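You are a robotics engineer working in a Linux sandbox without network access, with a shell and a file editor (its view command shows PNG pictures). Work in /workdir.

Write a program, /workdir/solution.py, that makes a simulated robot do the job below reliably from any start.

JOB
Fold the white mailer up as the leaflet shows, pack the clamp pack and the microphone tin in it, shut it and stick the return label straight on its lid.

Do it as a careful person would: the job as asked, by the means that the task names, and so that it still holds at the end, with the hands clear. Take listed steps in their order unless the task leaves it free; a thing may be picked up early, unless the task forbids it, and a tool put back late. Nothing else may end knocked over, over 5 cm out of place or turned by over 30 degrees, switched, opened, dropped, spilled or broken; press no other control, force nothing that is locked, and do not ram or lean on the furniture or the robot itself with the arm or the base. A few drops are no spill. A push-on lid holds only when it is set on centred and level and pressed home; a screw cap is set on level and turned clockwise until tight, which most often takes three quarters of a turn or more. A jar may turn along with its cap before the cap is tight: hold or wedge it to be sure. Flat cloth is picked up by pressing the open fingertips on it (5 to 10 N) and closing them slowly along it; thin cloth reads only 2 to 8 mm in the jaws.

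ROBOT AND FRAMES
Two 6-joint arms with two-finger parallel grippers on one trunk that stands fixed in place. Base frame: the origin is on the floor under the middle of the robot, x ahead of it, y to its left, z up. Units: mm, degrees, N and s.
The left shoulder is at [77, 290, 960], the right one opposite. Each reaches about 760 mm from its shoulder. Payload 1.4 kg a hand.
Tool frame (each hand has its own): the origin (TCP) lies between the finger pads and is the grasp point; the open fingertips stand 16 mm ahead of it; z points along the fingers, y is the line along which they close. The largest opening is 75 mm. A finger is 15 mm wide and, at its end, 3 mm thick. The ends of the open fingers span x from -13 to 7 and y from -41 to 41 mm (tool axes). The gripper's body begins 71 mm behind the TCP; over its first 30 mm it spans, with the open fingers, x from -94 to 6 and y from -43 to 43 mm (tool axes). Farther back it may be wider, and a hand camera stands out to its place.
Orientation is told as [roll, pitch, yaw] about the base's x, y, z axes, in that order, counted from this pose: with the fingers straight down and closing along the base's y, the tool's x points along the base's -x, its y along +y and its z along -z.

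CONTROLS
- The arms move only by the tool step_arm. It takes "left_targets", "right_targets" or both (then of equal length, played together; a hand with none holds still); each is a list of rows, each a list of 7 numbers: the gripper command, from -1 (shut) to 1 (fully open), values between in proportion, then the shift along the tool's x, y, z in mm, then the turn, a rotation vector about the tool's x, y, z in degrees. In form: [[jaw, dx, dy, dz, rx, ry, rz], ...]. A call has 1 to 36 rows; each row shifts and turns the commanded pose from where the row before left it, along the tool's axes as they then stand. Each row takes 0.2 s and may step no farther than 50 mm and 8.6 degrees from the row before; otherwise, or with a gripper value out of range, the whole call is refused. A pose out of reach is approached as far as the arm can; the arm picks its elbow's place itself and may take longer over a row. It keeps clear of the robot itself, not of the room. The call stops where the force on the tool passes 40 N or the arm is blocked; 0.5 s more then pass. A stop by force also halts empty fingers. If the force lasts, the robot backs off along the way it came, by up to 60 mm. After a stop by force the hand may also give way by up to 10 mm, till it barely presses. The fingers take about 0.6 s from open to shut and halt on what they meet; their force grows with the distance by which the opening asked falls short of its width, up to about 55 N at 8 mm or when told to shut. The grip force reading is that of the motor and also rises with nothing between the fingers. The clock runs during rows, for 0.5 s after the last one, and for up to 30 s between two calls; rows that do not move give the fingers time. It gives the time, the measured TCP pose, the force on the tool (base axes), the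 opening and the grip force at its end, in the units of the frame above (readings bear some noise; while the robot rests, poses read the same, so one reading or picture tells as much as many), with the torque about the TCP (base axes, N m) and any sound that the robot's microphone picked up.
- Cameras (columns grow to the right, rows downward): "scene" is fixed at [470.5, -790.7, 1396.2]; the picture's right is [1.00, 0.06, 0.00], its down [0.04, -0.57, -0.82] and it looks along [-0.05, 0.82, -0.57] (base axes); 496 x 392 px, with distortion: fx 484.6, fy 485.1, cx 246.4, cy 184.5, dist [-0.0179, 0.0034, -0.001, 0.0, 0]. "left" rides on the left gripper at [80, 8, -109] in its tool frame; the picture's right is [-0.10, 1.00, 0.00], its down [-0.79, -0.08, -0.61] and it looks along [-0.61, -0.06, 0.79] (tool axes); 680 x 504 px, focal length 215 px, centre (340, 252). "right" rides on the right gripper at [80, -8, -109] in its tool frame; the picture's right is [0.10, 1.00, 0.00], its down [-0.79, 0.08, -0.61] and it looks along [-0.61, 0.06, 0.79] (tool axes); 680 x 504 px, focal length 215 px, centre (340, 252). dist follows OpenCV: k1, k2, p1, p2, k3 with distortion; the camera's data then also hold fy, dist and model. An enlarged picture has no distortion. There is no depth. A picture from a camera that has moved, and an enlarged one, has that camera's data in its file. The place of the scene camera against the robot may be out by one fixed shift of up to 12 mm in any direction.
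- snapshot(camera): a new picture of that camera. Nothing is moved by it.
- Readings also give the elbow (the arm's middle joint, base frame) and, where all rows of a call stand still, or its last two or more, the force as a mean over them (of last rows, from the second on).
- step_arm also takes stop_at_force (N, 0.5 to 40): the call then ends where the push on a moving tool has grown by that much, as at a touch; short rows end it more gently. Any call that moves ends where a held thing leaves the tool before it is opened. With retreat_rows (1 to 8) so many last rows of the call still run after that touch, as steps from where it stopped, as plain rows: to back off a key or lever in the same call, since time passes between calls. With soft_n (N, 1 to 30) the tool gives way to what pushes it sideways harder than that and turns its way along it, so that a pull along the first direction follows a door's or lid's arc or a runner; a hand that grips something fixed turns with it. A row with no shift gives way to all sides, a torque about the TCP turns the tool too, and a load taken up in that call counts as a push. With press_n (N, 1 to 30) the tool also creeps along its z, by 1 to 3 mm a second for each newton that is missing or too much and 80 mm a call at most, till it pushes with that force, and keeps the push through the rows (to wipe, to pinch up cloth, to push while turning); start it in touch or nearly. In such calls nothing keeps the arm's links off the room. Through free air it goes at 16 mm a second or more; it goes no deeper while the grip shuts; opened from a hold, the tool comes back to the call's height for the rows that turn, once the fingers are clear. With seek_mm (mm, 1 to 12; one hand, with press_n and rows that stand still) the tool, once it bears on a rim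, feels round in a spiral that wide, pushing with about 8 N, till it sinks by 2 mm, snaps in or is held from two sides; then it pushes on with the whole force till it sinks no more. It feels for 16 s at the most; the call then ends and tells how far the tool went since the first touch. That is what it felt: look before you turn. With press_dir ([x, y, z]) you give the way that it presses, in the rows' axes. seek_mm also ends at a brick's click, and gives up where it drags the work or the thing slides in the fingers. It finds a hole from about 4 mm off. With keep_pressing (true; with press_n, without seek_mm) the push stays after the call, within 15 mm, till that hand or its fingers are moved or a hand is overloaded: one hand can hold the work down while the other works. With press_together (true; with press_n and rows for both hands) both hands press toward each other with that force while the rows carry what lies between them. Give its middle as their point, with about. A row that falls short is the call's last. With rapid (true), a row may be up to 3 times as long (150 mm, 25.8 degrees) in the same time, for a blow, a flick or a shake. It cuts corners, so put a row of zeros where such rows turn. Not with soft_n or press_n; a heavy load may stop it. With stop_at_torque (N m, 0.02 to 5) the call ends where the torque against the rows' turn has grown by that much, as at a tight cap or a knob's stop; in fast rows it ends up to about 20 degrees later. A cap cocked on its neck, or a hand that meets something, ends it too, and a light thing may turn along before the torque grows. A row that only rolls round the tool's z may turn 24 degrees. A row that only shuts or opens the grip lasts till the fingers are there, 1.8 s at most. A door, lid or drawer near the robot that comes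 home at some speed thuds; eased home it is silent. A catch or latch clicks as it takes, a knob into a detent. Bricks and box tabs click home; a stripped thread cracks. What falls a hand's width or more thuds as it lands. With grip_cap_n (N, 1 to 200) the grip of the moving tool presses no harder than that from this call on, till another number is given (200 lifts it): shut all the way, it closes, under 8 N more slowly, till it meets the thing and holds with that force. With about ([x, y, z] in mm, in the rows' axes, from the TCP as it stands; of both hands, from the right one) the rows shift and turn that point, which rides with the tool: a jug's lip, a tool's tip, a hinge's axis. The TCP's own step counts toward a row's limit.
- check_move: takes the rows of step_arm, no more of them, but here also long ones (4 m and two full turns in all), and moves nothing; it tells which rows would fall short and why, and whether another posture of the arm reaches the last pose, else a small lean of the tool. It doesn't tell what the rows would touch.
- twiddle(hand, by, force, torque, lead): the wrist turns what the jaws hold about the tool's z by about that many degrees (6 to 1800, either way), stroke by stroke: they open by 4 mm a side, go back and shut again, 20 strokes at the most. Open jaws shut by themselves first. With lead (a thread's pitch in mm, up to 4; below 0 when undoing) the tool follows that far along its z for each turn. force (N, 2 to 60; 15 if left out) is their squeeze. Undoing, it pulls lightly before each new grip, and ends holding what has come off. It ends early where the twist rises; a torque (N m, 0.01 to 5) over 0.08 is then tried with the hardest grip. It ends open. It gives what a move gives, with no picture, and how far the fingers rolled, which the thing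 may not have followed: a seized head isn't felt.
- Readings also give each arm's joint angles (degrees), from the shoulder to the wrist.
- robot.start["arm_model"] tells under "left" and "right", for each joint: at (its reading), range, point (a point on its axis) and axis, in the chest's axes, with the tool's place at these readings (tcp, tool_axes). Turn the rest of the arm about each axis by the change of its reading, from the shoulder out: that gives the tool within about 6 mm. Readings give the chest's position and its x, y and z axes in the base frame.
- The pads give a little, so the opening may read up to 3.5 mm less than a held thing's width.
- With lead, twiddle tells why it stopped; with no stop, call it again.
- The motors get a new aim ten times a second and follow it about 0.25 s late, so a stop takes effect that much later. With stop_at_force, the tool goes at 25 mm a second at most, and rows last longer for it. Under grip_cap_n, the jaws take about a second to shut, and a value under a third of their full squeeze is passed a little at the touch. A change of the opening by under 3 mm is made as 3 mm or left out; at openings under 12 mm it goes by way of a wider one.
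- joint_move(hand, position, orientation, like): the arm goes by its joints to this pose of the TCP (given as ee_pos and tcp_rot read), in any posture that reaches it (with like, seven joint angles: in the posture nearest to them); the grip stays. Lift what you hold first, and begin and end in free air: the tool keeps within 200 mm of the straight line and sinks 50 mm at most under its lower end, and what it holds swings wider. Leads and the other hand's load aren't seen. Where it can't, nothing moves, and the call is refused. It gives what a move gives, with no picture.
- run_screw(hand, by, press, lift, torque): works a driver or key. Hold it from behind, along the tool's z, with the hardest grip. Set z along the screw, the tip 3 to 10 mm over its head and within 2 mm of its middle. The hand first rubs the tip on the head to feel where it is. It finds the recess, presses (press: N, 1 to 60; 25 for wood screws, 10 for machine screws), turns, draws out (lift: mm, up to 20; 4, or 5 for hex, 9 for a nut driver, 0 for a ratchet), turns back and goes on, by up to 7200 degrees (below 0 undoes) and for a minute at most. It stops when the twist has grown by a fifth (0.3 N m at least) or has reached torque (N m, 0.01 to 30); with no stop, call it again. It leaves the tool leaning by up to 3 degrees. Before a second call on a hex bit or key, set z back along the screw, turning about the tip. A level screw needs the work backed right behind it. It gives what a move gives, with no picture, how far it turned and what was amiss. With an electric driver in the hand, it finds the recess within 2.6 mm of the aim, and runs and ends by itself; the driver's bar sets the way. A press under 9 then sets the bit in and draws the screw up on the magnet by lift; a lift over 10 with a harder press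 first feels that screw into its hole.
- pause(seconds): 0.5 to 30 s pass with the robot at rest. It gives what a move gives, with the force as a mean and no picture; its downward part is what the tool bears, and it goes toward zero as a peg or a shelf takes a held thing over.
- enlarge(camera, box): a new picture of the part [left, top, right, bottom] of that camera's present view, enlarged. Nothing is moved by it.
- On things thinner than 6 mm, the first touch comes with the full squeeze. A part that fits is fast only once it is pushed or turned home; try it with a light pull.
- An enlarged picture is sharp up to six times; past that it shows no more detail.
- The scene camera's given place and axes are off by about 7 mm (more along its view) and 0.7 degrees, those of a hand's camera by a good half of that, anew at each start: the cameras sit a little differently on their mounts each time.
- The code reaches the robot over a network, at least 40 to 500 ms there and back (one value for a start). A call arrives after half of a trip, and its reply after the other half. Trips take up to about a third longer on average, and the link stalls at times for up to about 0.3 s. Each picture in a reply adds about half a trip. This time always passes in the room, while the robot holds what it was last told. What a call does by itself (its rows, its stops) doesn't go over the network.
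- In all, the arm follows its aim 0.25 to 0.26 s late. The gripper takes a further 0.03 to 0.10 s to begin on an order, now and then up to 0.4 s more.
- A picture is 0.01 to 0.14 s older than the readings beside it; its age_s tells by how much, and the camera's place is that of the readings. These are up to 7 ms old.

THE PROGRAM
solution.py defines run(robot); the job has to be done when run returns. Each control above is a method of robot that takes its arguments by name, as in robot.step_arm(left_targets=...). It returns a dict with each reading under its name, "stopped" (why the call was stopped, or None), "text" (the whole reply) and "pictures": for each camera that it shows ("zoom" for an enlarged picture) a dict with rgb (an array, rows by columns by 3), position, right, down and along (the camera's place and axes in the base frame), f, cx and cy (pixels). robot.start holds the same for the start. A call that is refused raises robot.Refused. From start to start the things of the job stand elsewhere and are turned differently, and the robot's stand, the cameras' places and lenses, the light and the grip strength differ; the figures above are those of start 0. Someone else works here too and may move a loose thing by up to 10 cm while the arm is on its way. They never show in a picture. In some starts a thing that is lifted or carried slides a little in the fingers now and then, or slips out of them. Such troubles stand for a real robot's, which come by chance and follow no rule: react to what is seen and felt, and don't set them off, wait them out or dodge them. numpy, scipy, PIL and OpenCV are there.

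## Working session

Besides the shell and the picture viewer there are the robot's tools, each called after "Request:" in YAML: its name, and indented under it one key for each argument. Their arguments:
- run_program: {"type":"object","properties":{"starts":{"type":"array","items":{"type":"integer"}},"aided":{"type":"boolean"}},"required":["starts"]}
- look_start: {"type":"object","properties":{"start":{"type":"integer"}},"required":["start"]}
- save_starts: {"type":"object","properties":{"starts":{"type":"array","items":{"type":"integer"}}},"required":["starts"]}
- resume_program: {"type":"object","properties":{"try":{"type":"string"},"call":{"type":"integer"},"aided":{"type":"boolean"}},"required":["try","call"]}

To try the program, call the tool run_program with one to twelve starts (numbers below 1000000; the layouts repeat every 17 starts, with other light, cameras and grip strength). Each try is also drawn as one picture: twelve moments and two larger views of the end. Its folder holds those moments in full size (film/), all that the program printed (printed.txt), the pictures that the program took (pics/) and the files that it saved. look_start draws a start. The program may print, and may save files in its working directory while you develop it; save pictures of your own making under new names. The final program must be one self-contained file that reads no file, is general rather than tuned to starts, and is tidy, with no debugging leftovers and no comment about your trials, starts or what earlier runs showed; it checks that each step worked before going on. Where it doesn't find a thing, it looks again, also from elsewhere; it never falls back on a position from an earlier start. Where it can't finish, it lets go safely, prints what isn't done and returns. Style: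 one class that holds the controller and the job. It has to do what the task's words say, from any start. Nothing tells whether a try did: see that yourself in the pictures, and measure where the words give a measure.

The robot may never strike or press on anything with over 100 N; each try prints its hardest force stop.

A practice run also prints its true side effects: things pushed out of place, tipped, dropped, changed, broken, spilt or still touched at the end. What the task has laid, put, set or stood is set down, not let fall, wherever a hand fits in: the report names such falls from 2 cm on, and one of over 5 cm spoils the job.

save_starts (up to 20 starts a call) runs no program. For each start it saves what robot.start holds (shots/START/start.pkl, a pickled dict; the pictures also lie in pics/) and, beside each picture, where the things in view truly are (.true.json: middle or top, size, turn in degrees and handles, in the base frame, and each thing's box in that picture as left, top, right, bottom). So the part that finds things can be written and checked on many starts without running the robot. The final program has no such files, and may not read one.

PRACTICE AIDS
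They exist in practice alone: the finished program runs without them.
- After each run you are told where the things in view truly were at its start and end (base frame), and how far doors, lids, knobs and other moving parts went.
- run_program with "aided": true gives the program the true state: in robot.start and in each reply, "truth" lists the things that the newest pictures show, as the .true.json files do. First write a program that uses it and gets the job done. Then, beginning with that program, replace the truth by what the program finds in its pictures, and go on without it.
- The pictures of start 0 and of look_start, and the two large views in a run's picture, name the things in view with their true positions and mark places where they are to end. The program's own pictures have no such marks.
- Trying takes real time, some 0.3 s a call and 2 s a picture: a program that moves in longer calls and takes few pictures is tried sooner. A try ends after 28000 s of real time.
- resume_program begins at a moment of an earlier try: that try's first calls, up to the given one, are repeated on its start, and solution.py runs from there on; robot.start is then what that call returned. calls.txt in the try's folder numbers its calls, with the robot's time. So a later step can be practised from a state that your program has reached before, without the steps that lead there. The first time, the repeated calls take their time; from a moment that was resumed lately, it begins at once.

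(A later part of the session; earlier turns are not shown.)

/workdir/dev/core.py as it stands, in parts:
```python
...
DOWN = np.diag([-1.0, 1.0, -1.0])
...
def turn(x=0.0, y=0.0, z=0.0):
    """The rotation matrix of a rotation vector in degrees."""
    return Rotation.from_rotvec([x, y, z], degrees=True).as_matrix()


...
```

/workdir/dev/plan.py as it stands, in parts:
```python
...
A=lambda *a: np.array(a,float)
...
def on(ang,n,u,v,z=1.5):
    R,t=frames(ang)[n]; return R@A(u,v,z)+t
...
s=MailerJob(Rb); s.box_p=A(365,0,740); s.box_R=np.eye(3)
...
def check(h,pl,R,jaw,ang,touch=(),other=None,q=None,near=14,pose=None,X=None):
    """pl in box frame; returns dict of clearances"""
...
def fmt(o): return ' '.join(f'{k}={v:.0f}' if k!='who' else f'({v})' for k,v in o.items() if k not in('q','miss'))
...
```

```bash
cd /workdir && cat dev/fold.py && cat dev/devtools.py && cat dev/e26.py && cat mk.py
```

```text
    # ---------------------------------------------------------------- poses in the mailer's frame

    def pose(self, place, R, force=(0, 0, 0), lever=(0, 0, 0)):
        """A pose of the tips from a place and a force in the mailer's axes; the force acts `lever` away from them."""
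        force = self.box_R @ np.array(force, float)
        return self.at(*place), R, np.r_[force, np.cross(self.box_R @ np.array(lever, float) / 1000, force)]

    def turned(self, R, w):
        return self.box_R @ turn(*w) @ self.box_R.T @ R

    def reaches(self, hand, poses):
        return self.track(hand, poses, 40, 8) is not None

    def slanted(self, hand, outward, back, roll=0.0):
        """The hand leans to its own side and toward the front; its camera faces the front, or with roll 90 that side."""
        return self.box_R @ turn(-SIDE[hand] * outward) @ turn(y=-back) @ turn(z=-SIDE[hand] * roll) @ DOWN

    def aside(self, hand, roll=45.0):
        self.go(hand, self.pose((-10, SIDE[hand] * 200, 130), self.slanted(hand, 15, 5, roll)), step=40)

    def frame(self, panel, angles):
        """The turn and shift that take a panel of the flat blank to its place at these crease angles."""
        parent, crease, out, _ = PANELS[panel]
        if parent is None:
            return np.eye(3), np.zeros(3)
        R, t = self.frame(parent, angles)
        M, c = turn(*(angles.get(panel, 0) * np.cross(np.r_[out, 0], UP))), np.r_[crease, CARD / 2]
        return R @ M, t + R @ (c - M @ c)

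    def outside(self, panel, spot, angles, behind=4.0):
        """Where a fingertip stands that touches the outside of a panel at a spot of the flat blank, and the way it pushes."""
        M, t = self.frame(panel, angles)
        return M @ np.r_[spot, CARD / 2 - behind] + t, M[:, 2]

    def stiffness(self, hand, way):
        """The force per millimetre with which the arm resists a push along this direction."""
        points, axes = self.chain(hand, self.joints(hand))[2:]
        levers = np.cross(axes, (self.tip(hand)[0] - points) / 1000) @ way
        return 1e-3 / (levers ** 2 / STIFFNESS).sum()

    def sweep(self, hand, path, stops, force, most=10.0):
        """Push a panel through these angles, the harder the more the fingertip lags; path(angle) is place, way, orientation."""
        for a, b in zip(stops, stops[1:] + stops[-1:] * 2):
            steps = [path(angle) for angle in np.linspace(a, b, int(abs(b - a) / 12) + 2)[1:]]
            self.go(hand, *[self.pose(place, R, force * way) for place, way, R in steps], step=15, rest=1)
            way = self.box_R @ steps[-1][1]
            lag = (self.goal[hand][0] - self.tip(hand)[0]) @ way
            self.say('sweep %.0f %.1fN lag %.0f' % (b, force, lag), hand)
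            if b == stops[-1] and lag < 3:
                break
            force = np.clip(force + 0.9 * lag * self.stiffness(hand, way), 0, most)
        return lag

    def hold(self, hand, u, v, R, force=18.0):
        """Press the mailer to the table with shut fingertips."""
        down = self.touch(hand, *self.pose((u, v, CARD), R, -force * UP))
        self.go(hand, self.pose((u, v, 100), R), down[0], jaw=0, rest=1)
        self.settle(hand, *down[0], within=3, tries=1)
        self.go(hand, *down[1:])

    def lift(self, hand, height=100.0):
        p, R = self.tip(hand)[0], self.goal[hand][1]
        self.go(hand, (p, R), (np.r_[p[:2], TABLE + height], R))

    # ---------------------------------------------------------------- the flat blank

    def steer(self, target):
        """Slide the flat blank to a place and square to the robot, caged between two fingertips in opposite corners."""
        yaw, start = turn_of(self.box_R)[2], self.box_p
        n = int(max(np.linalg.norm(target - start) / 10, abs(yaw) / 4)) + 2
        slant = 1 if yaw > 0 else -1
        above, paths, ends = {}, {}, {}
        for h in HANDS:
            flip = SIDE[h] * np.array([slant, 1, 0])
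            places = [self.at(*(flip * c)) for c in ((72, 150, 0), (70, 140, 0), (68, 132, 0), (62, 131, 0))]
            places += [start + s * (target - start) + turn(z=yaw * (1 - s)) @ (flip * [56, 130, 0]) for s in np.linspace(0, 1, n)]
            for lean in (5, 12, 20, 28, 36, 44):
                poses = [(p + [0, 0, 1], self.stance(h, p, lean), np.r_[3 * unit(p - last + [0, 0, -1e-3])[:2], -5])
                         for p, last in zip(places, places[:1] + places)]
                above[h] = [(poses[0][0] + [0, 0, z], poses[0][1]) for z in (60, 14)]
                if self.reaches(h, above[h] + poses + [(poses[-1][0] + [0, 0, 70], poses[-1][1])]):
                    break
            paths[h], ends[h] = self.touch(h, *poses[0])[1:] + poses[1:], poses[-1]
        self.move(**above, jaw=dict.fromkeys(HANDS, 0), rest=1)
        for h in HANDS:
            self.settle(h, *above[h][-1], within=2.5)
        self.move(**paths, rest=1)
        self.say('steered', *HANDS)
        self.move(**{h: [(self.tip(h)[0] + [0, 0, z], self.goal[h][1]) for z in (0, 12, 70)] for h in HANDS}, rest=1)
        self.box_p, self.box_R = target, np.eye(3)

    def prise(self, hand, edge, out, camera, tilt=42.0, land=(7.0, 0.0)):
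        """Raise a panel that lies on the table: one finger bears on the card past the crease, the other lifts the edge."""
        edge, out, camera = np.r_[edge, 0.0], np.r_[out, 0.0], np.r_[camera, 0.0]
        axis = np.cross(out, UP)

        def on_toe(R, place, angle, force):
            lever = turn(*(angle * axis)) @ (out * OPEN / 2)
            return self.pose(place - lever, self.turned(R, angle * axis), force, lever)

        def on_heel(R, angle, width, press, share=0.9):
            lever = turn(*(angle * axis)) @ (-out * width / 2)
            return self.pose(edge - width * out + CARD * UP - lever, self.turned(R, angle * axis), -press * UP, share * lever)

        start = edge + land[0] * out + land[1] * camera
        for lean in (0.03, 0.15, 0.25, 0.35):
            R = self.facing(-lean * camera - UP, camera)
            down = self.touch(hand, *on_toe(R, start, -8, -4 * UP))
            down += [on_toe(R, edge - 2 * out, a, -f * UP - out) for a, f in ((-8, 4), (-3, 6))] + [on_heel(R, -2.3, OPEN, 30, 0.2)]
            if self.reaches(hand, down + [on_heel(R, tilt + 1, OPEN, 30), on_heel(R, tilt + 1, 60, 0)]):
                break
        self.go(hand, on_toe(R, start + 60 * UP, -8, 0 * UP), down[0], jaw=OPEN, rest=1, grip_cap_n=200)
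        self.settle(hand, *down[0], within=1.5, tries=2)
        self.go(hand, *down[1:], step=5)
        self.go(hand, jaw=0, rest=2, grip_cap_n=13)
        width = self.state[hand + '_grip_width']
        self.say('pinch %.2f %.0fN' % (lean, self.state[hand + '_grasp_force']), hand)
        self.go(hand, *[on_heel(R, a, width, 30) for a in np.r_[4, np.linspace(11, tilt, 5)]], swing=8.3)
        self.say('tilt %.0fN' % self.state[hand + '_grasp_force'], hand)
        held = self.state[hand + '_grip_width'] > 50
        self.go(hand, on_heel(R, tilt, OPEN, 10), jaw=OPEN, grip_cap_n=200, rest=1)
        p, tilted = on_heel(R, tilt, OPEN, 0)[:2]
        self.go(hand, (p, tilted), (p + 60 * UP, R))
        return held

    # ---------------------------------------------------------------- walls and ears

    def raise_back(self, top=112):
        self.aside('right')
        self.hold('left', -12, 40, self.slanted('left', 22, 28, 85))

        def wing(angle, v=-100.0):
            return *self.outside('right wing', (168, v), {'back': angle}, 6), self.slanted('right', 55 + angle / 12, 0)

        R = wing(0)[2]
        self.go('right', self.pose((160, -150, 90), R), self.pose((160, -140, 14), R), jaw=0, rest=1)
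        self.go('right', self.pose((160, -104, 10), R), step=12)
        self.sweep('right', wing, [8, 60, top], 1.8, 4)
        self.go('right', *[self.pose(p, R) for p, _, R in [wing(a) for a in np.linspace(top, 40, 6)] + [wing(40, -150)]], step=20)
        self.say('rest', 'right')

    def raise_front(self):
        self.aside('right')
        self.hold('left', 22, 35, self.slanted('left', 33, 0, 90), 26)
        R = self.slanted('right', 35, 8, 85)

        def wall(angle):
            edge, way = self.outside('front', (-109, -40), {'front': angle}, 2)
            face = self.outside('front', (-51.4 - 43, -40), {'front': angle})[0]
            return (edge - [0, 0, 16], unit(way + [0.4, 0, 0]), R) if angle < 75 else (face, way, R)

        self.go('right', self.pose((-122, -42, 60), R), self.pose((-120, -42, 14), R), jaw=0, rest=1)
        self.go('right', self.pose((-114, -42, 5), R), self.pose(wall(22)[0], R, (1.5, 0, 0)), step=5)
        self.sweep('right', wall, [22, 50, 90, 115, 135], 4)
        p = self.tip('right')[0]
        self.go('right', (p, R, self.box_R @ [4, 0, -6]), (p + self.box_R @ [4, 0, -6], R, self.box_R @ [9, 0, -22]), rest=1)
        self.say('150', 'right')
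        self.go('right', *[self.pose(wall(a)[0], R) for a in np.linspace(135, 76, 6)], self.pose((-72, -40, 50), R), step=20)
        self.lift('right')
        self.say('rest', 'right')

    def fold_ear(self, hand, end, top=162):
        side, panel = SIDE[hand], '%s %s ear' % (hand, end)
        start = self.angle.get(panel, 0)

        def ear(angle, behind=5.0):
            if end == 'front':
                R = self.slanted(hand, *[np.interp(angle, [-40, 0, 60, 110, 160], a) for a in (
                    [12, 25, 36, 36, 32], [18, 14, 8, -5, -18], [95, 85, 35, 0, 0])])
            else:
                R = self.slanted(hand, 52 - angle / 12, 5 + angle / 6, angle / 4)
            return *self.outside(panel, (76 if end == 'back' else -71, side * 116), {**self.angle, panel: angle}, behind), R

        p, _, R = ear(start, 16)
        away = -self.box_R.T @ R[:, 2]
        self.go(hand, self.pose(p + 75 * away, R), self.pose(p, R), jaw=0)
        self.sweep(hand, ear, [start, 10, 60, 120, top], 1.5, 4)
        p, way, R = ear(top)
        self.go(hand, self.pose(p, R), self.pose(p - 12 * way, R), self.pose(p - 15 * way + [0, 0, 70], R))
        self.say('rest', hand)

    def nudge_front(self, hand):
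        """Push the front wall upright again."""
        R = self.slanted(hand, 35, 8, 85)

        def wall(angle, behind=4.0):
            return *self.outside('front', (-94, SIDE[hand] * 45), {'front': angle}, behind), R

        p = wall(self.angle['front'], 16)[0]
        self.go(hand, self.pose(p + [-5, 20, 70], R), self.pose(p, R), jaw=0)
        self.sweep(hand, wall, [self.angle['front'], 93], 3, 5)
        p = wall(76, 12)[0]
        self.go(hand, self.pose(p, R), self.pose(p + [0, 10, 70], R))

    def hold_back(self, hand):
        """Take the back wall by its ear, swing it upright and press the mailer down with it."""
        panel, start = hand + ' back ear', self.angle['back']

        def ear(angle, force=(0, 0, 0), rise=0.0):
            place = self.outside(panel, (70, SIDE[hand] * 111), {'back': angle, panel: 87}, 0)[0]
            R = self.slanted(hand, 0, angle - 51 + rise / 5)
            return self.pose(place - rise * self.box_R.T @ R[:, 2], R, force)

        self.go(hand, ear(start, rise=70), ear(start, rise=34), jaw=30, rest=1)
        self.settle(hand, *ear(start, rise=34)[:2], within=2)
        self.go(hand, ear(start), step=15, rest=1)
        self.go(hand, jaw=0, rest=2)
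        self.say('gripped', hand)
        self.go(hand, *[ear(a, (0, 0, -np.interp(a, [start, 93], [2, 3]))) for a in np.linspace(start, 93, 7)[1:]], rest=1)
        self.say('upright', hand)
        self.box_p = np.r_[415, self.box_p[1:]]
        self.go(hand, ear(93, (1, 0, -3)), step=10, rest=1)
        self.say('moved', hand)

    def tip_up(self, hand, angle, press):
        """Roll the mailer, which this hand holds by a side, about that side's lower edge."""
        p, R, _ = self.goal[hand]
        pivot, M = self.at(0, SIDE[hand] * 83, 0), self.box_R @ turn(-SIDE[hand] * angle) @ self.box_R.T
        pose = pivot + M @ (p - pivot), M @ R
        self.go(hand, (*pose, -4 * UP), (*pose, -press * UP), rest=1)

    def roll_side(self, hand, holder):
        side = SIDE[hand]

        def fingers(v, z, tilt, jaw, force=(0, 0), finger=1):
            """One fingertip (1: the inner, -1: the outer) stands at v and z."""
            out = turn(-side * tilt) @ [0, side, 0]
            place = np.array([-20, side * v, z]) + finger * out * jaw / 2
            return *self.pose(place, self.slanted(hand, tilt, 22), (0, side * force[0], force[1])), jaw

        def flap(outer, roll, tilt, jaw, force, inward=0.0):
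            p, way = self.outside(hand + ' inner', (0, side * 186), {hand + ' outer': outer, hand + ' top': roll}, 3)
            return fingers(side * p[1], p[2], tilt, jaw, force * way[1:] * [side, 1] - [inward, 0])

        def pivot(tilt, jaw, force):
            return fingers(85, 25, tilt, jaw, force, -1)

        self.tip_up(holder, 13, 7); self.sync()
        self.go(hand, fingers(235, 90, 50, 0), fingers(222, 30, 50, 0), fingers(182, 24, 50, 0), step=20)
        self.say('under', hand, holder)
        self.tip_up(holder, -13, 12); self.sync()
        self.say('down', hand, holder)
        self.go(hand, fingers(162, 34, 50, 0, (-0.5, 1)), fingers(132, 62, 50, 0, (-1, 1)), fingers(104, 90, 52, 0, (-1, 1)),
                flap(88, 20, 55, 10, 1.5), step=15)
        self.say('a', hand)
        self.go(hand, flap(90, 35, 58, 60, 2.5), flap(90, 42, 60, OPEN, 3), pivot(60, OPEN, (-4, -2)), pivot(60, OPEN, (-6, -2)), step=10, rest=1)
        self.say('b', hand)
        self.go(hand, pivot(45, 70, (-5, -3)), pivot(30, 58, (-4, -3)), swing=5, rest=1)
        self.say('c', hand)
        self.go(hand, pivot(15, 42, (-4, -3)), pivot(5, 28, (-4, -3)), swing=4, rest=1)
        self.say('d', hand)
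        self.go(hand, pivot(2, 18, (-4, -4)), rest=2)
        self.say('e %.0fN' % self.state[hand + '_grasp_force'], hand)
        self.go(hand, pivot(0, 6, (-3, -4)), rest=3)
        self.say('f %.0fN' % self.state[hand + '_grasp_force'], hand)

import pickle, base64
np.set_printoptions(precision=1, suppress=True, linewidth=200)
SHORT={'front wall':'F','back wall':'B','lid':'lid','tuck flap':'flap','left front ear':'LFe','right front ear':'RFe','left back ear':'LBe','right back ear':'RBe','left outer wall':'Lo','right outer wall':'Ro','left wall top':'Lt','right wall top':'Rt','left inner wall':'Li','right inner wall':'Ri','left lid wing':'Lw','right lid wing':'Rw'}
HIST=[]; SNAP={}
class Dev(MailerJob):
    def __init__(s, robot):
        s.log=[]; s.ncall=0; s.tag=''
        class W:
            def __getattr__(w, n):
                a=getattr(robot,n)
                if n in ('start','Refused'): return a
                def f(**k):
                    s.ncall+=1; r=a(**k)
                    if 'truth' in r: s.truth=r['truth']
                    for line in r['text'].split('\n'):
                        if any(x in line for x in ('sound','heard','click','stopped','reach','thud')): print('   !',s.ncall,line[:200])
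                    return r
                return f
        st=dict(robot.start)
        if 'arm_model' not in st or 'left' not in st.get('pictures',{}) or st['time']>0:
            s.robot=W(); s.state=st; s.truth=st.get('truth'); return
        super().__init__(W()); s.truth=st.get('truth')
    def on_look(s, camera, picture, reply):
        s.log.append(dict(tag=s.tag,call=s.ncall,cam=camera,pic=picture,truth=reply.get('truth'),box=(s.box_p,s.box_R),tips={h:s.tip(h) for h in HANDS},jaw={h:s.state[h+'_grip_width'] for h in HANDS},q={h:s.joints(h) for h in HANDS},ang=dict(getattr(s,'angle',{}))))
    def move(s,*a,**k):
        ok=k.pop('ok',False); r=super().move(*a,**k)
        s.snap()
        HIST.append(dict(call=s.ncall,r=r,cmd=dict(s.command),goal=dict(s.goal),state={k:v for k,v in s.state.items() if k not in ('pictures','truth')}))
        if r and not ok and not (k.get('stop_at_force') or k.get('stop_at_torque')): s.say('ABORT',*HANDS); raise RuntimeError(r)
        return r
    def T(s): return {t['name'].replace('white mailer ',''):t for t in s.truth or []}
    def ang(s):
        T=s.T(); o=' '.join(f"{v}={T[k]['now']:.0f}" for k,v in SHORT.items() if k in T and abs(T[k]['now'])>0.6)
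        if 'white mailer' in T: m=T['white mailer']; c=s.local(np.array(m['centre'])); o+=f" |box {c[0]:.0f},{c[1]:.0f},{c[2]:.0f} y{(m['yaw']+90-turn_of(s.box_R)[2]+90)%180-90:.0f} t{m['tilt']}"
        return o
    def say(s, tag, *hands):
        o=f'{s.ncall:3d} {tag}'
        for h in hands:
            f=lambda a,d=0:','.join(f'{x:.{d}f}' for x in a); t=s.local(s.tip(h)[0])
            o+=f" {h[0].upper()}({f(t,1)}) d({f(s.local(s.goal[h][0])-t)}) r({f(s.box_R.T@turn_of(s.goal[h][1]@s.tip(h)[1].T))}) F({f(s.box_R.T@s.force(h))}) w{s.state[h+'_grip_width']:.0f}"
        print(o, s.ang()); s.snap()
    def zoom(s, P, half, tag='', cam='scene'):
        c=dict(s.scene0) if cam=='scene' else dict(f=215.,cx=340.,cy=252.,size=(504,680))
        if cam!='scene': c['p'],c['R']=s.camera(cam)
        u,v=s.project(c,P); z=(P-c['p'])@c['R'][:,2]; H,W=c['size']
        hw=min(half*c['f']/z,W/2-1); hh=hw*H/W
        u=np.clip(u,hw,W-hw); v=np.clip(v,hh,H-hh); s.tag=tag
        return s.look(cam,[u-hw,v-hh,u+hw,v+hh])
    def box_from_truth(s):
        m=s.T()['white mailer']; s.box_p=np.array(m['centre'][:2]+[740.]); s.box_R=turn(z=m['yaw']+90)
        if not hasattr(s,'scene0'):
            c=dict(s.state['pictures']['scene']); c['p'],c['R']=s.given_camera(c); c['size']=c.pop('rgb').shape[:2]; s.scene0=c
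    def P(s,pos,R,F=(0,0,0),off=(0,0,0)):
        F=s.box_R@np.array(F,float); return s.at(*pos),R,np.r_[F,np.cross(s.box_R@np.array(off,float)/1000,F)]
    def rot(s,R,u=0,v=0,z=0): return s.box_R@turn(u,v,z)@s.box_R.T@R
    def sync(s,off=(1.2,5)):
        m=s.T()['white mailer']; y=turn_of(s.box_R)[2]; s.box_R=turn(z=y+(m['yaw']+90-1-y+90)%180-90); s.box_p=np.array(m['centre'][:2]+[740.])-np.r_[off,0]
    def sync_angles(s):
        if not hasattr(s,'angle'): s.angle={}
        for k,v in s.T().items():
            if 'now' in v: s.angle[k.replace(' wall top',' top').replace(' wall','').replace('tuck ','').replace('lid wing','wing')]=v['now']
    def snap(s):
        d={k:v for k,v in s.__dict__.items() if k not in ('robot','log','state','truth')}
        d['state']={k:v for k,v in s.state.items() if k not in ('pictures','truth','arm_model')}
        SNAP[s.ncall]=pickle.dumps(d)
    def mark(s, name):
        d={k:v for k,v in s.__dict__.items() if k not in ('robot','log','state','truth')}
        d['state']={k:v for k,v in s.state.items() if k not in ('pictures','truth')}
        pickle.dump(d,open(f'mark_{name}.pkl','wb')); print('MARK',name,'call',s.ncall)
    def restore(s):
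        s.__dict__.update(pickle.loads(base64.b64decode(MARK))); s.log=[]
        if not hasattr(s,'goal'): s.goal={h:s.full(s.tip(h)) for h in HANDS}
def run(robot):
    s=Dev(robot)
    try:
        if MARK: s.restore()
        experiment(s)
    except RuntimeError as e:
        import traceback; print('ERR',e,[f'{f.name}:{f.lineno}' for f in traceback.extract_tb(e.__traceback__)][1:])
    finally:
        pickle.dump(s.log,open('log.pkl','wb')); pickle.dump(SNAP,open('snap.pkl','wb')); pickle.dump((HIST,s.arm),open('hist.pkl','wb'))
def sd(a): return np.sin(np.radians(a))
def cd(a): return np.cos(np.radians(a))
A=lambda *a: np.array(a,float)
def experiment(s):
    s.angle={'back':48,'front':95,'left front ear':-41,'right front ear':-41}; s.sync_angles()
    if not MARK: s.hold('left', 22, 35, s.slanted('left', 33, 0, 90), 26)
    else: s.lift('right',110)
    s.aside('right',80); s.fold_ear('right','front'); s.angle['right front ear']=85; s.aside('right',20); s.sync_angles()
    s.fold_ear('right','back'); s.angle['right back ear']=85
    s.lift('left'); s.aside('left',80); s.sync(); s.sync_angles()
    s.hold('right', 10, -30, s.slanted('right', 35, 0, 90), 22)
    s.fold_ear('left','front'); s.angle['left front ear']=85; s.aside('left',20); s.sync_angles()
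    s.fold_ear('left','back'); s.angle['left back ear']=85; s.sync_angles()
    s.aside('left',70); s.nudge_front('left'); s.say('nudged','left')
    s.zoom(s.at(0,0,30),160,'ears')
import sys,base64,glob,pickle
# mk.py exp.py [mark.pkl | run:call]
src=open('/workdir/dev/core.py').read()+open('/workdir/dev/fold.py').read()+open('/workdir/dev/devtools.py').read()
mark=b''
if len(sys.argv)>2:
    a=sys.argv[2]
    if ':' in a:
        r,c=a.split(':'); d=sorted(glob.glob('/workdir/runs/'+r+'*'))[-1]; S=pickle.load(open(d+'/snap.pkl','rb')); mark=S[int(c)]
    else: mark=open(a,'rb').read()
src+=f'\nMARK={base64.b64encode(mark).decode()!r}\n'+open(sys.argv[1]).read()
compile(src,'solution.py','exec'); open('/workdir/solution.py','w').write(src)
```

Request:
resume_program:
  try: "042_start0"
  call: 121
  aided: true

```text
start 0: the program ran to its end; ended at 300 s after 10 calls; force stops 1, the hardest at 40 N; side effects: ml box is still touched; picture: runs/043_start0/film.png
truly, at the start (base frame, mm): white mailer middle [432.0, -7.0, 741.0], turned -121.0 degrees; clamp pack middle [454.0, 276.0, 752.0], turned -25.0 degrees; white mailer inside top [435.0, -9.0, 743.0], turned -121.0 degrees; microphone tin middle [500.0, 360.0, 752.0], turned -29.0 degrees; return label middle [460.0, -315.0, 815.0], turned -101.0 degrees; white mailer left front ear middle [417.0, 122.0, 741.0], turned to -0.0 degrees (shut 90.0, open 0.0); white mailer front wall middle [364.0, 35.0, 741.0], turned to 0.0 degrees (shut 90.0, open 0.0); white mailer right front ear middle [312.0, -54.0, 741.0], turned to -0.0 degrees (shut 90.0, open 0.0); white mailer right wall top middle [358.0, -130.0, 741.0], turned to -0.0 degrees (shut 90.0, open 0.0); white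 mailer right inner wall middle [342.0, -156.0, 741.0], turned to -0.0 degrees (shut 90.0, open 0.0); white mailer left outer wall middle [490.0, 89.0, 741.0], turned to -0.0 degrees (shut 90.0, open 0.0); white mailer right outer wall middle [374.0, -103.0, 741.0], turned to -0.0 degrees (shut 90.0, open 0.0); white mailer left wall top middle [506.0, 117.0, 741.0], turned to -0.0 degrees (shut 90.0, open 0.0); white mailer left inner wall middle [522.0, 143.0, 741.0], turned to -0.0 degrees (shut 90.0, open 0.0); white mailer right back ear middle [446.0, -135.0, 741.0], turned to 0.0 degrees (shut 90.0, open 0.0); loan tray middle [477.0, 318.0, 744.0], turned -29.0 degrees
truly, at the end (base frame, mm): white mailer middle [383.0, 17.0, 741.0], turned -95.0 degrees; clamp pack middle [454.0, 276.0, 752.0], turned -25.0 degrees; white mailer inside top [387.0, 16.0, 743.0], turned -95.0 degrees; microphone tin middle [500.0, 360.0, 752.0], turned -29.0 degrees; return label middle [460.0, -315.0, 815.0], turned -101.0 degrees; white mailer back wall middle [454.0, 10.0, 762.0], turned to 46.2 degrees (shut 90.0, open 0.0); white mailer left outer wall middle [393.0, 128.0, 742.0], turned to 0.8 degrees (shut 90.0, open 0.0); white mailer right back ear middle [444.0, -92.0, 761.0], turned to 0.5 degrees (shut 90.0, open 0.0); white mailer left back ear middle [462.0, 112.0, 761.0], turned to 0.2 degrees (shut 90.0, open 0.0); white mailer front wall middle [335.0, 21.0, 770.0], turned to 95.5 degrees (shut 90.0, open 0.0); white mailer right inner wall middle [368.0, -157.0, 750.0], turned to 14.8 degrees (shut 90.0, open 0.0); white mailer right wall top middle [370.0, -127.0, 742.0], turned to 0.8 degrees (shut 90.0, open 0.0); white mailer right lid wing middle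 [498.0, -87.0, 821.0], turned to 5.0 degrees (shut 90.0, open 0.0); white mailer left front ear middle [328.0, 119.0, 770.0], turned to -41.3 degrees (shut 90.0, open 0.0); white mailer left wall top middle [396.0, 160.0, 742.0], turned to 1.0 degrees (shut 90.0, open 0.0); white mailer right outer wall middle [373.0, -95.0, 742.0], turned to 0.5 degrees (shut 90.0, open 0.0)
truly, parts that move: white mailer left front ear turns from 90 (shut) to 0 (open) degrees: -0 at the start, -72.6 to -0 on the way, -41.3 at the end; white mailer front wall turns from 90 (shut) to 0 (open) degrees: 0 at the start, 0 to 159.2 on the way, 95.5 at the end; white mailer right front ear turns from 90 (shut) to 0 (open) degrees: -0 at the start, -72.6 to 21.3 on the way, 1 at the end; white mailer right wall top turns from 90 (shut) to 0 (open) degrees: -0 at the start, -0 to 8.6 on the way, 0.8 at the end; white mailer right inner wall turns from 90 (shut) to 0 (open) degrees: -0 at the start, -0 to 14.8 on the way, 14.8 at the end; white mailer left outer wall turns from 90 (shut) to 0 (open) degrees: -0 at the start, -0 to 2.9 on the way, 0.8 at the end; white mailer right outer wall turns from 90 (shut) to 0 (open) degrees: -0 at the start, -11.4 to 0.5 on the way, 0.5 at the end; white mailer left wall top turns from 90 (shut) to 0 (open) degrees: -0 at the start, -0 to 1 on the way, 1 at the end
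125 sweep 10 1.5N lag -3 R(-45.5,-115.8,22.4) d(-3,-1,-2) r(0,1,-0) F(-2,-1,-0) w0 F=95 B=47 LFe=-41 RFe=17 Lt=1 Rt=1 Ri=15 |box 1,5,1 y1 t0
126 sweep 60 1.2N lag 12 R(-43.4,-103.1,20.4) d(22,1,-2) r(-0,-4,-2) F(-7,-4,6) w0 F=116 B=47 LFe=-41 RFe=21 Lo=2 Ro=-9 Lt=1 Rt=7 Ri=15 |box 2,5,5 y1 t2
127 sweep 120 2.9N lag -2 R(-52.2,-86.1,37.8) d(36,20,-20) r(2,-10,1) F(-6,-14,12) w0 F=123 B=47 LFe=-41 RFe=20 Lo=3 Ro=-11 Lt=1 Rt=9 Ri=15 |box 2,5,6 y1 t3
128 sweep 162 2.4N lag -14 R(-59.7,-86.8,43.3) d(26,39,-24) r(7,-10,3) F(-2,-18,12) w0 F=118 B=47 LFe=-41 RFe=19 Lo=3 Ro=-9 Lt=1 Rt=7 Ri=15 |box 2,7,5 y1 t2
129 rest R(-22.0,-56.2,82.6) d(2,4,6) r(1,-0,0) F(4,0,0) w0 F=96 B=46 lid=1 LFe=-41 RFe=1 Lo=1 Lt=1 Rt=1 |box 2,7,1 y1 t0
   ! 131 stopped in row 10 (right hand): the force on the tool passed its limit at 40 N (the readings are from after the stop); the commanded pose is now the measured one
131 ABORT L(19.1,36.6,6.3) d(0,0,0) r(0,0,0) F(1,-0,1) w0 R(77.9,-157.2,40.9) d(0,0,0) r(0,0,0) F(1,-0,-0) w0 F=96 B=46 LFe=-41 Lo=1 Lt=1 Rt=1 Ri=15 Rw=5 |box 2,7,1 y1 t0
ERR stopped in row 10 (right hand): the force on the tool passed its limit at 40 N (the readings are from after the stop); the commanded pose is now the measured one ['experiment:737', 'fold_ear:565', 'go:200', 'move:674']
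```

```bash
cd /workdir && cat dev/e23.py dev/e24.py; cat show.py out.sh dry.py; ls start0/pics; ls runs | tail -5
```

```text
def experiment(s):
    s.angle={'back':92,'front':79}; s.sync_angles(); s.sync()

    s.roll_side('left','right'); s.zoom(s.at(0,70,40),110,'f'); s.zoom(s.at(0,78,20),90,'f','right')
def experiment(s):
    h='left'; s.sync(); p,R=s.tip(h)[0],s.slanted(h,0,22)
    s.go(h,(p,R),jaw=0,rest=3); s.say('shut %.0fN'%s.state['left_grasp_force'],h)
    for f in (8,16,24):
        s.go(h,(p,R,-f*UP),rest=2); s.say('push %d'%f,h)
    s.zoom(s.at(0,70,30),80,'f')
    s.go(h,(p,R),rest=1); s.go(h,jaw=30,rest=3); s.say('open',h)
import sys,glob,pickle,cv2,numpy as np
# show.py [run] [idx list|tag] : montage of logged pictures
d=sorted(glob.glob('/workdir/runs/*'))[-1] if len(sys.argv)<2 or sys.argv[1]=='-' else sorted(glob.glob('/workdir/runs/'+sys.argv[1]+'*'))[-1]
L=pickle.load(open(d+'/log.pkl','rb'))
sel=list(range(len(L)))
if len(sys.argv)>2:
    a=sys.argv[2]
    sel=eval('sel['+a+']') if ':' in a else [int(x) for x in a.split(',')] if a.replace(',','').replace('-','').isdigit() else [i for i in sel if any(L[i]['tag'].startswith(t) for t in a.split(','))]
n=len(sel); cols=int(sys.argv[3]) if len(sys.argv)>3 else (3 if n<=9 else 4 if n<=16 else 5); w=min(600,1600//cols); h=int(w*0.76)
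ims=[]
for i in sel:
    im=cv2.resize(L[i]['pic']['rgb'][...,::-1],(w,h),interpolation=cv2.INTER_AREA); im=(255*(im/255.)**0.8).astype(np.uint8)
    cv2.putText(im,f"{i} c{L[i]['call']} {L[i]['cam'][0]} {L[i]['tag']}",(5,18),0,0.55,(0,255,0),2); ims.append(im)
while len(ims)%cols and n>cols: ims.append(np.zeros_like(ims[0]))
cv2.imwrite('/workdir/tmp/a.jpg',np.vstack([np.hstack(ims[k:k+cols]) for k in range(0,len(ims),cols)])); print(d,len(L))
d=$(ls -d /workdir/runs/* | tail -1); python3 -c "
import sys
t=open('$d/printed.txt').read()
print(t[:-2000] if len(t)>2000 else '')"
# dry.py exp.py [x y yaw] : run an experiment on a perfect fake robot, report clearances per call
import sys,types
exec(open('/workdir/dev/plan.py').read())
src=''.join(open('/workdir/dev/'+f).read() for f in ('core.py','fold.py','devtools.py'))+'\nMARK=""\n'+open(sys.argv[1]).read()
G={}; exec(src,G)
LONG={v:k for k,v in G['SHORT'].items()}
def short(a): return {n:a.get(LONG[n].replace(' wall top',' top').replace(' wall','').replace('tuck ','').replace('lid wing','wing'),0) for n in LONG}
class Dry(G['MailerJob']):
    lim=float(sys.argv[5]) if len(sys.argv)>5 else 14
    def __init__(d):
        d.q={}; d.robot=None; d.ncall=0; d.shots=[]
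        super().__init__(Rb); d.state=dict(d.state); d.angle={}; d.box_p=A(*(sys.argv[2:4] or (365,0)),740); d.box_R=turn(z=float(sys.argv[4]) if len(sys.argv)>4 else 0)
        s.box_p,s.box_R=d.box_p,d.box_R
        for h in HANDS: d.go(h,d.park(h))
    def joints(d,h): return d.q[h] if h in d.q else super().joints(h)
    def tip(d,h): return d.goal[h][:2] if hasattr(d,'goal') else super().tip(h)
    def move(d,left=None,right=None,jaw=None,step=30.,swing=7.,rest=0,**o):
        import traceback; where=' '.join(f'{f.name}' for f in traceback.extract_stack()[1:-1] if f.name not in('go','experiment'))+f':{[f.lineno for f in traceback.extract_stack() if f.name not in ("go","move")][-1]}'
        d.ncall+=1; d.jaw.update(jaw or {}); paths={h:p for h,p in zip(HANDS,(left,right)) if p}; T={h:d.track(h,p,step,swing) for h,p in paths.items()}
        for h in T:
            if T[h] is None: print('UNREACHABLE',h,where,[k for k in range(len(paths[h])) if d.track(h,paths[h][:k+1],step,swing) is None][0]); T[h]=[]
        s.box_p,s.box_R=d.box_p,d.box_R
        if not hasattr(d,'cur'): d.cur={h:(*d.tip(h),75) for h in HANDS}
        w={}
        for k in range(max([len(t) for t in T.values()]+[0])):
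            for h in T:
                if T[h]:
                    p,R,j=T[h][min(k,len(T[h])-1)]; d.q[h]=d.solve(h,p,R,d.joints(h))[0]; d.cur[h]=(p+R@TIP,R,j)
            for h in T:
                o_=[x for x in HANDS if x!=h][0]; P,r,dep=hand_pts(s,h,*d.cur[h],d.joints(h)); f,b,_=hand_sdf(s,o_,*d.cur[o_],d.joints(o_),P)
                for n,v in (('arm',(np.minimum(f,b)-r).min()),('board',(boxd([P[:,0]-165,np.abs(P[:,2]-875)-15,np.abs(P[:,1])-420])-r)[:-16].min()),('joint',d.margin(h,d.joints(h))+6)): w[h[0]+n]=min(w.get(h[0]+n,999),v)
        X=card(short(d.angle)); names=np.concatenate([[n]*len(x) for n,x in X.items()]); Xw=np.concatenate(list(X.values()))
        for h in paths:
            d.goal[h]=d.full(paths[h][-1]); d.jaw[h]=d.cur[h][2]; d.cur[h]=(*d.goal[h][:2],d.jaw[h]); q=d.solve(h,d.goal[h][0]-d.goal[h][1]@TIP,d.goal[h][1],d.joints(h))[0]
            f,b,_=hand_sdf(s,h,*d.cur[h],q,Xw); w[h[0]+'body:'+names[b.argmin()]]=b.min()
            P,r,dep=hand_pts(s,h,*d.cur[h],q); w[h[0]+'table']=(P[dep>30,2]-r[dep>30]).min()-735
        for h in HANDS: d.state[h+'_grip_width']=50
        bad={k:v for k,v in w.items() if v<d.lim}
        if bad: print(d.ncall,where,' '.join(f'{k}={v:.0f}' for k,v in bad.items()))
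    def say(d,*a): pass
    def sync(d,*a): pass
    def sync_angles(d,*a): pass
    def zoom(d,*a,**k): d.shots.append(draw([(h,d.local(d.cur[h][0]),*d.cur[h][1:],d.joints(h)) for h in HANDS],short(d.angle),views=((180,10),(-90,0)),size=380,centre=(0,0,90)))
d=Dry(); G['experiment'](d); print('calls',d.ncall)
if d.shots:
    S=d.shots[-6:]; S+=[S[0]*0]*(len(S)%2); cv2.imwrite('/workdir/tmp/a.png',np.vstack([np.hstack(S[k:k+2]) for k in range(0,len(S),2)]))
000_left.json
000_left.png
000_right.json
000_right.png
000_scene.json
000_scene.png
039_start0
040_start0
041_start0
042_start0
043_start0
```

```bash
cd /workdir
cat dev/plan.py; python3 - <<'E'
import json,glob,numpy as np
for k in range(17):
    T={}
    for f in glob.glob(f'/workdir/shots/{k}/pics/*.true.json')+glob.glob(f'/workdir/shots/{k}/*.true.json'):
        d=json.load(open(f)); d=d if isinstance(d,list) else d.get('things',d)
        for t in d: T[t['name']]=t
    print(k,' | '.join(f"{n[:5]} {T[n]['centre'][0]:.0f},{T[n]['centre'][1]:.0f} y{T[n]['yaw']:.0f}" for n in ('white mailer','return label','loan tray') if n in T))
E
```

```text
# offline design toolkit: exec(open('dev/plan.py').read())
import pickle,numpy as np,cv2
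exec(open('/workdir/dev/core.py').read())
np.set_printoptions(precision=1,suppress=True,linewidth=200)
A=lambda *a: np.array(a,float)
def sd(a): return np.sin(np.radians(a))
def cd(a): return np.cos(np.radians(a))
def mirror(poly): return poly+[(u,-v) for u,v in poly[::-1]]
PAN={'base':(None,(0,0),(0,0),mirror([(51.4,83.3),(-51.4,83.3)])),
 'F':('base',(-51.4,0),(-1,0),mirror([(-51.4,80.8),(-109,80.8)])),
 'B':('base',(51.4,0),(1,0),mirror([(108.6,80.8),(51.4,80.8)])),
 'lid':('B',(108.6,0),(1,0),mirror([(208.5,73.1),(108.6,73.1)])),
 'flap':('lid',(208.5,0),(1,0),mirror([(260.3,46),(254,61.2),(239,67.6),(208.5,67.6)]))}
for n,g in (('L',1),('R',-1)):
    f=lambda poly:[(u,g*v) for u,v in poly][::g]
    PAN[n+'Fe']=('F',(0,80*g),(0,g),f([(-55,80),(-55,124),(-59.2,127.7),(-91.3,127.6),(-105.6,102.7),(-107,80)]))
    PAN[n+'Be']=('B',(0,80*g),(0,g),f([(107,80),(105.6,102.7),(91.3,127.6),(59.2,127.7),(55,124),(55,80)]))
    PAN[n+'o']=('base',(0,83.3*g),(0,g),f([(53.3,83.3),(53.3,140.3),(-53.3,140.3),(-53.3,83.3)]))
    PAN[n+'t']=(n+'o',(0,140.3*g),(0,g),f([(49.1,140.3),(49.1,147.1),(-49.1,147.1),(-49.1,140.3)]))
    PAN[n+'i']=(n+'t',(0,147.1*g),(0,g),f([(49,147.1),(45.9,202.5),(-45.9,202.5),(-49,147.1)]))
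    PAN[n+'w']=('lid',(0,71.7*g),(0,g),f([(203,71.7),(185.5,120.4),(154.2,120.4),(130.8,104.6),(116,87.3),(110,71.7)]))
def frames(ang):
    out={}
    for n,(par,piv,o,poly) in PAN.items():
        if par is None: out[n]=(np.eye(3),np.zeros(3)); continue
        M=turn(*(ang.get(n,0)*np.cross(A(*o,0),A(0,0,1)))); c=A(*piv,1.5); R,t=out[par]
        out[n]=(R@M,t+R@(c-M@c))
    return out
def on(ang,n,u,v,z=1.5):
    R,t=frames(ang)[n]; return R@A(u,v,z)+t
PTS={}
for n,(par,piv,o,poly) in PAN.items():
    P=np.array(poly,np.float32); e=[a+(b-a)*k for a,b in zip(P,np.roll(P,-1,0)) for k in np.arange(0,1,4/max(4,np.linalg.norm(b-a)))]
    g=[(u,v) for u in np.arange(P[:,0].min(),P[:,0].max(),6) for v in np.arange(P[:,1].min(),P[:,1].max(),6) if cv2.pointPolygonTest(P,(float(u),float(v)),False)>0]
    X=np.array(e+g); PTS[n]=np.c_[X,np.full(len(X),1.5)]
def seg(X,a,b):
    a=np.array(a,float); d=np.array(b,float)-a; t=np.clip((X-a)@d/(d@d+1e-9),0,1); return np.linalg.norm(X-a-t[:,None]*d,axis=1)
def boxd(q): q=np.array(q); return np.linalg.norm(np.maximum(q,0),axis=0)+np.minimum(q.max(0),0)
def finger_sdf(X,jaw):
    x,y,d=X[:,0],np.abs(X[:,1])-jaw/2,16-X[:,2]
    return boxd([np.maximum(-d,d-72),np.maximum(x-7,(-4-d*0.98-x)*0.714),np.maximum(-y,(y-2.5-0.24*d)*0.97)])
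def caps(s,h,p,R,q):
    W=lambda *x:p+R@(A(*x)-TIP); g=SIDE[h]
    c=[(W(-44,0,-90),W(-44,0,-160),30),(W(-16,0,-122),W(70,8*g,-122),12),(W(80,8*g-10,-114),W(80,8*g+10,-114),20)]
    if q is not None:
        _,_,P,ax=s.chain(h,q); m=W(-44,0,-166)
        c+=[(m,P[3],34),(m,m+(P[4]-m)*1.9,32),(P[3]-ax[3]*20,P[3]+ax[3]*20,36),(P[3],P[2],40),(P[2],P[1],45)]
    return c
def hand_sdf(s,h,p,R,jaw,q,Xw,skip=0):
    X=(Xw-p)@R+TIP; f=finger_sdf(X,jaw)
    b=boxd([np.abs(X[:,0]+44)-50,np.abs(X[:,1])-max(45,jaw/2+24),np.abs(X[:,2]+69)-16])
    for a,e,r in caps(s,h,p,R,q): b=np.minimum(b,seg(Xw,a,e)-r)
    return f,b,X
def hand_pts(s,h,p,R,jaw,q):
    P=[(x,g*(jaw/2+t*(2.5+0.24*d)),16-d) for d in (0,12,25,40,55,70) for x in np.linspace(7,-4-d*0.98,2+d//20) for g in (1,-1) for t in (0,1)]
    w=max(45,jaw/2+24); P+=[(x,y,z) for x in (-94,-69,-44,-19,6) for y in (-w,-w/2,0,w/2,w) for z in (-53,-85)]
    dep=16-np.array(P)[:,2]; P=(np.array(P)-TIP)@R.T+p; r=np.zeros(len(P))
    for a,e,rr in caps(s,h,p,R,q):
        n=2+int(np.linalg.norm(e-a)/30); P=np.r_[P,np.linspace(a,e,n)]; r=np.r_[r,[rr]*n]; dep=np.r_[dep,[99]*n]
    return P,r,dep
class Rb: start=pickle.load(open('/workdir/shots/0/start.pkl','rb'))
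s=MailerJob(Rb); s.box_p=A(365,0,740); s.box_R=np.eye(3)
def ik(h,p,R,q=None):
    if q is None:
        best=None
        for roll in (0,-70,70):
            q0=s.arm[h]['at'].copy(); q0[1]=60;q0[2]=70;q0[3]=30; q0[5]=roll; r=s.solve(h,p-R@TIP,R,q0)
            if best is None or r[1]<best[1]-0.01: best=r
            if best[1]<0.1: break
        return best
    return s.solve(h,p-R@TIP,R,q)
def card(ang,pose=None):
    Fr=frames(ang); X={n:PTS[n]@R.T+t for n,(R,t) in Fr.items()}
    if pose: X={n:x@pose[0].T+pose[1] for n,x in X.items()}
    return {n:x@s.box_R.T+s.box_p for n,x in X.items()}
def check(h,pl,R,jaw,ang,touch=(),other=None,q=None,near=14,pose=None,X=None):
    """pl in box frame; returns dict of clearances"""
    p=s.at(*pl); q,miss=ik(h,p,R,q); o={'miss':miss,'joint':s.margin(h,q) if miss<1 else -miss,'q':q}
    X=X or card(ang,pose); names=np.concatenate([[n]*len(x) for n,x in X.items()]); Xw=np.concatenate(list(X.values()))
    f,b,L=hand_sdf(s,h,p,R,jaw,q,Xw)
    t=np.isin(names,list(touch)); f=np.where(t,99,f)
    d=np.minimum(f,b)-1.5; k=d.argmin(); o['card']=d[k]; o['who']=names[k]+('f' if f[k]<b[k] else 'b')
    P,r,dep=hand_pts(s,h,p,R,jaw,q); m=dep>near
    o['table']=(P[m,2]-r[m]-743).min()
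    o['board']=(boxd([P[:,0]-165,np.abs(P[:,2]-875)-15,np.abs(P[:,1])-420])-r)[:-16].min()
    if other:
        h2,pl2,R2,j2,q2=other; f,b,_=hand_sdf(s,h2,s.at(*pl2),R2,j2,q2,P); o['arm']=(np.minimum(f,b)-r).min()
    return o
def fmt(o): return ' '.join(f'{k}={v:.0f}' if k!='who' else f'({v})' for k,v in o.items() if k not in('q','miss'))
def ori(az,lean,roll):
    """body leans toward azimuth az (box frame, 0=+u back, 90=left, 180=robot); roll 0: camera on top, 180: underneath"""
    return s.box_R@turn(z=az)@turn(y=lean)@turn(z=roll)@DOWN
def draw(items,ang,views=((180,30),(90,0),(180,0),(180,89)),size=380,half=220,centre=(0,0,70),pose=None):
    ims=[]
    for az,el in views:
        e=s.box_R@A(cd(az)*cd(el),sd(az)*cd(el),sd(el)); rt=unit(np.cross(A(0,0,1),e)); up=np.cross(e,rt); c=s.at(*centre); polys=[]
        pr=lambda X:np.c_[size/2+(X-c)@rt*size/2/half,size/2-(X-c)@up*size/2/half]
        for n,(R,t) in frames(ang).items():
            X=np.c_[PAN[n][3],np.full(len(PAN[n][3]),1.5)]@R.T+t
            if pose: X=X@pose[0].T+pose[1]
            X=X@s.box_R.T+s.box_p; polys.append((X,(190,220,230)))
        for h,pl,R,jaw,q in items:
            p=s.at(*pl); col=(200,120,60) if h=='left' else (60,60,200); W=lambda P:(np.array(P,float)-TIP)@R.T+p
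            for g in (1,-1): polys.append((W([(x,g*(jaw/2+t*(2.5+.24*d)),16-d) for d in (0,70) for x in (7,-4-.98*d) for t in (0,1)]),col))
            w=max(45,jaw/2+24); polys.append((W([(x,y,z) for x in (-94,6) for y in (-w,w) for z in (-53,-85)]),col))
            for a,b,r in caps(s,h,p,R,q):
                k=np.array([rt*cd(t)+up*sd(t) for t in range(0,360,30)])*r; polys.append((np.r_[a+k,b+k],col))
        im=np.full((size,size,3),255,np.uint8)
        cv2.polylines(im,[pr(np.array([A(165,y,z) if x else A(100,y,z) for x,y,z in ((1,-400,860),(1,400,860),(1,400,890),(0,400,890),(0,-400,890),(1,-400,890))])).astype(np.int32)],True,(0,150,0))
        for X,col in sorted(polys,key=lambda a:(a[0]@e).mean()):
            H=cv2.convexHull(pr(X).astype(np.int32)); o=im.copy(); cv2.fillConvexPoly(o,H,col); im=cv2.addWeighted(o,.55,im,.45,0); cv2.polylines(im,[H],True,(0,0,0),1,cv2.LINE_AA)
        ims.append(im)
    return np.hstack(ims)
def opt(fun,lo,hi,n=150,it=250,seed=0):
    rng=np.random.default_rng(seed); lo=A(*lo); hi=A(*hi); X=lo+(hi-lo)*rng.random((n,len(lo))); Y=[fun(x) for x in X]; out=[]
    for k in np.argsort(Y)[::-1][:2]:
        x,y=X[k],Y[k]
        for i in range(it//2):
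            z=np.clip(x+(hi-lo)*rng.normal(size=len(lo))*0.12*(1-i/(it//2))**1.5,lo,hi); w=fun(z)
            if w>y: x,y=z,w
        out.append((y,x))
    return sorted(out,key=lambda a:-a[0])
def score(c): return min(c['joint']*1.5,c['card'],c['table']+8,c['board']-10,c.get('arm',99)-15)
def union(states):
    Xs=[card(a) for a in states]; return {n:np.concatenate([X[n] for X in Xs]) for n in Xs[0] if n!='base' and any(a.get(n,0)!=0 or n in('B','lid','flap','F') or n[1:] in('w','Be','Fe') for a in states)}
0 white 432,-7 y-121 | retur 460,-315 y-101 | loan  477,318 y-29
1 white 376,15 y-129 | retur 355,-299 y-92 | loan  373,324 y109
2 white 449,70 y-39 | retur 463,-249 y-74 | loan  422,409 y66
3 white 450,-71 y-73 | retur 570,-364 y-103 | loan  509,262 y-143
4 white 419,-56 y-113 | retur 565,-445 y-76
5 white 481,-60 y-90 | retur 531,-323 y-118 | loan  478,276 y-143
6 white 460,-26 y-54 | retur 437,-373 y-83 | loan  362,262 y83
7 white 364,58 y-119 | retur 430,-322 y-88
8 white 306,10 y-85 | retur 311,-373 y-111
9 white 403,-72 y-35 | retur 431,-337 y-98
10 white 249,96 y-105 | retur 330,-317 y-68
11 white 311,-13 y-81 | retur 330,-316 y-122
12 white 379,10 y-55 | retur 355,-312 y-96 | loan  404,361 y53
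13 white 373,-50 y-129 | retur 417,-395 y-69
14 white 469,3 y-107 | retur 557,-340 y-105 | loan  445,334 y-29
15 white 321,-58 y-88 | retur 360,-398 y-75
16 white 272,2 y-67 | retur 298,-301 y-88 | loan  328,375 y158
```

```bash
cd /workdir && cat > tmp/p1.py <<'E'
exec(open('/workdir/dev/plan.py').read())
for x0,yaw in ((375,0),(375,-20),(340,-20),(400,0),(400,-15)):
  s.box_p=A(x0,10,740); s.box_R=turn(z=yaw)
  for lean in (45,55):
    o=[]
    for B in (48,60,75,92):
        ang={'B':B,'F':92,'RFe':-41,'LFe':80}
        R=s.box_R@turn(y=90-B)@turn(lean)@turn(z=-90)@DOWN
        c=check('right',on(ang,'B',51.4+42,-66),R,20,ang,touch=('B','RBe','Rw','lid'))
        o.append(f"B{B} "+fmt(c))
    print(x0,yaw,lean,' | '.join(o))
E
python3 tmp/p1.py
```

```text
375 0 45 B48 joint=4 card=-4 (Rwb) table=-14 board=254 | B60 joint=13 card=-4 (Rwb) table=-4 board=246 | B75 joint=11 card=-4 (Rwb) table=10 board=228 | B92 joint=10 card=-4 (Rwb) table=21 board=189
375 0 55 B48 joint=15 card=5 (Rib) table=-29 board=246 | B60 joint=12 card=5 (Rib) table=-21 board=243 | B75 joint=11 card=4 (Rib) table=-10 board=215 | B92 joint=10 card=1 (Rib) table=1 board=179
375 -20 45 B48 joint=-31 card=-4 (Rwb) table=-14 board=193 | B60 joint=-41 card=-4 (Rwb) table=-4 board=182 | B75 joint=-46 card=-4 (Rwb) table=10 board=156 | B92 joint=-46 card=-4 (Rwb) table=21 board=107
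375 -20 55 B48 joint=-61 card=5 (Rib) table=-29 board=177 | B60 joint=-64 card=5 (Rib) table=-21 board=158 | B75 joint=-62 card=4 (Rib) table=-10 board=128 | B92 joint=-54 card=1 (Rib) table=1 board=88
340 -20 45 B48 joint=-35 card=-4 (Rwb) table=-14 board=160 | B60 joint=-45 card=-4 (Rwb) table=-4 board=149 | B75 joint=-51 card=-4 (Rwb) table=10 board=125 | B92 joint=-51 card=-4 (Rwb) table=21 board=74
340 -20 55 B48 joint=-65 card=5 (Rib) table=-29 board=153 | B60 joint=-69 card=5 (Rib) table=-21 board=129 | B75 joint=-67 card=4 (Rib) table=-10 board=95 | B92 joint=-59 card=1 (Rib) table=1 board=52
400 0 45 B48 joint=-39 card=-4 (Rwb) table=-14 board=278 | B60 joint=14 card=-4 (Rwb) table=-4 board=270 | B75 joint=12 card=-4 (Rwb) table=10 board=245 | B92 joint=11 card=-4 (Rwb) table=21 board=205
400 0 55 B48 joint=6 card=5 (Rib) table=-29 board=269 | B60 joint=13 card=5 (Rib) table=-21 board=263 | B75 joint=12 card=4 (Rib) table=-10 board=232 | B92 joint=11 card=1 (Rib) table=1 board=196
400 -15 45 B48 joint=-7 card=-4 (Rwb) table=-14 board=232 | B60 joint=-17 card=-4 (Rwb) table=-4 board=223 | B75 joint=-24 card=-4 (Rwb) table=10 board=193 | B92 joint=-25 card=-4 (Rwb) table=21 board=153
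400 -15 55 B48 joint=-30 card=5 (Rib) table=-29 board=220 | B60 joint=-36 card=5 (Rib) table=-21 board=198 | B75 joint=-37 card=4 (Rib) table=-10 board=171 | B92 joint=-33 card=1 (Rib) table=1 board=136
```

```bash
cd /workdir
grep -l "steer(" dev/e*.py; for f in $(grep -l "steer(" dev/e*.py | tail -2); do echo "# $f"; cat $f; done; cat dev/e25.py
```

```text
dev/e16.py
# dev/e16.py
def experiment(s):
    s.steer(A(365,5,740))
    print(s.refit_blank(s.look('right')),s.box_p,turn_of(s.box_R)); s.say('at')
    s.go('left',s.park('left'))
    for k in range(2):
        if s.prise('right',(0,-202.5) if 0 else (-25,-202.5),(0,-1),(-1,0),45): break
    s.say('side'); s.zoom(s.at(0,-50,20),220,'side')
def experiment(s):
    h='right'; R=s.slanted('right', 35, 8, 85); top=s.goal[h]
    W=lambda a: s.outside('front', (-51.4 - 43, -40), {'front': a})
    def release(tag):
        s.go(h,*[s.pose(W(a)[0],R) for a in np.linspace(135,72,6)],step=20,rest=1); s.say(tag,h)
    def again(top,last=146):
        s.go(h,*[s.pose(W(a)[0],R,4.5*W(a)[1]) for a in np.linspace(85,135,5)],*([top] if top else []),step=15,rest=1); s.say('max',h)
    s.state=s.robot.pause(seconds=25); s.say('held',h); release('rest1')
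    s.state=s.robot.pause(seconds=20); s.say('later',h)
    again(top); release('rest2')
    again(top); release('rest3')
    again((top[0],top[1],top[2]*1.45)); release('rest4')
```

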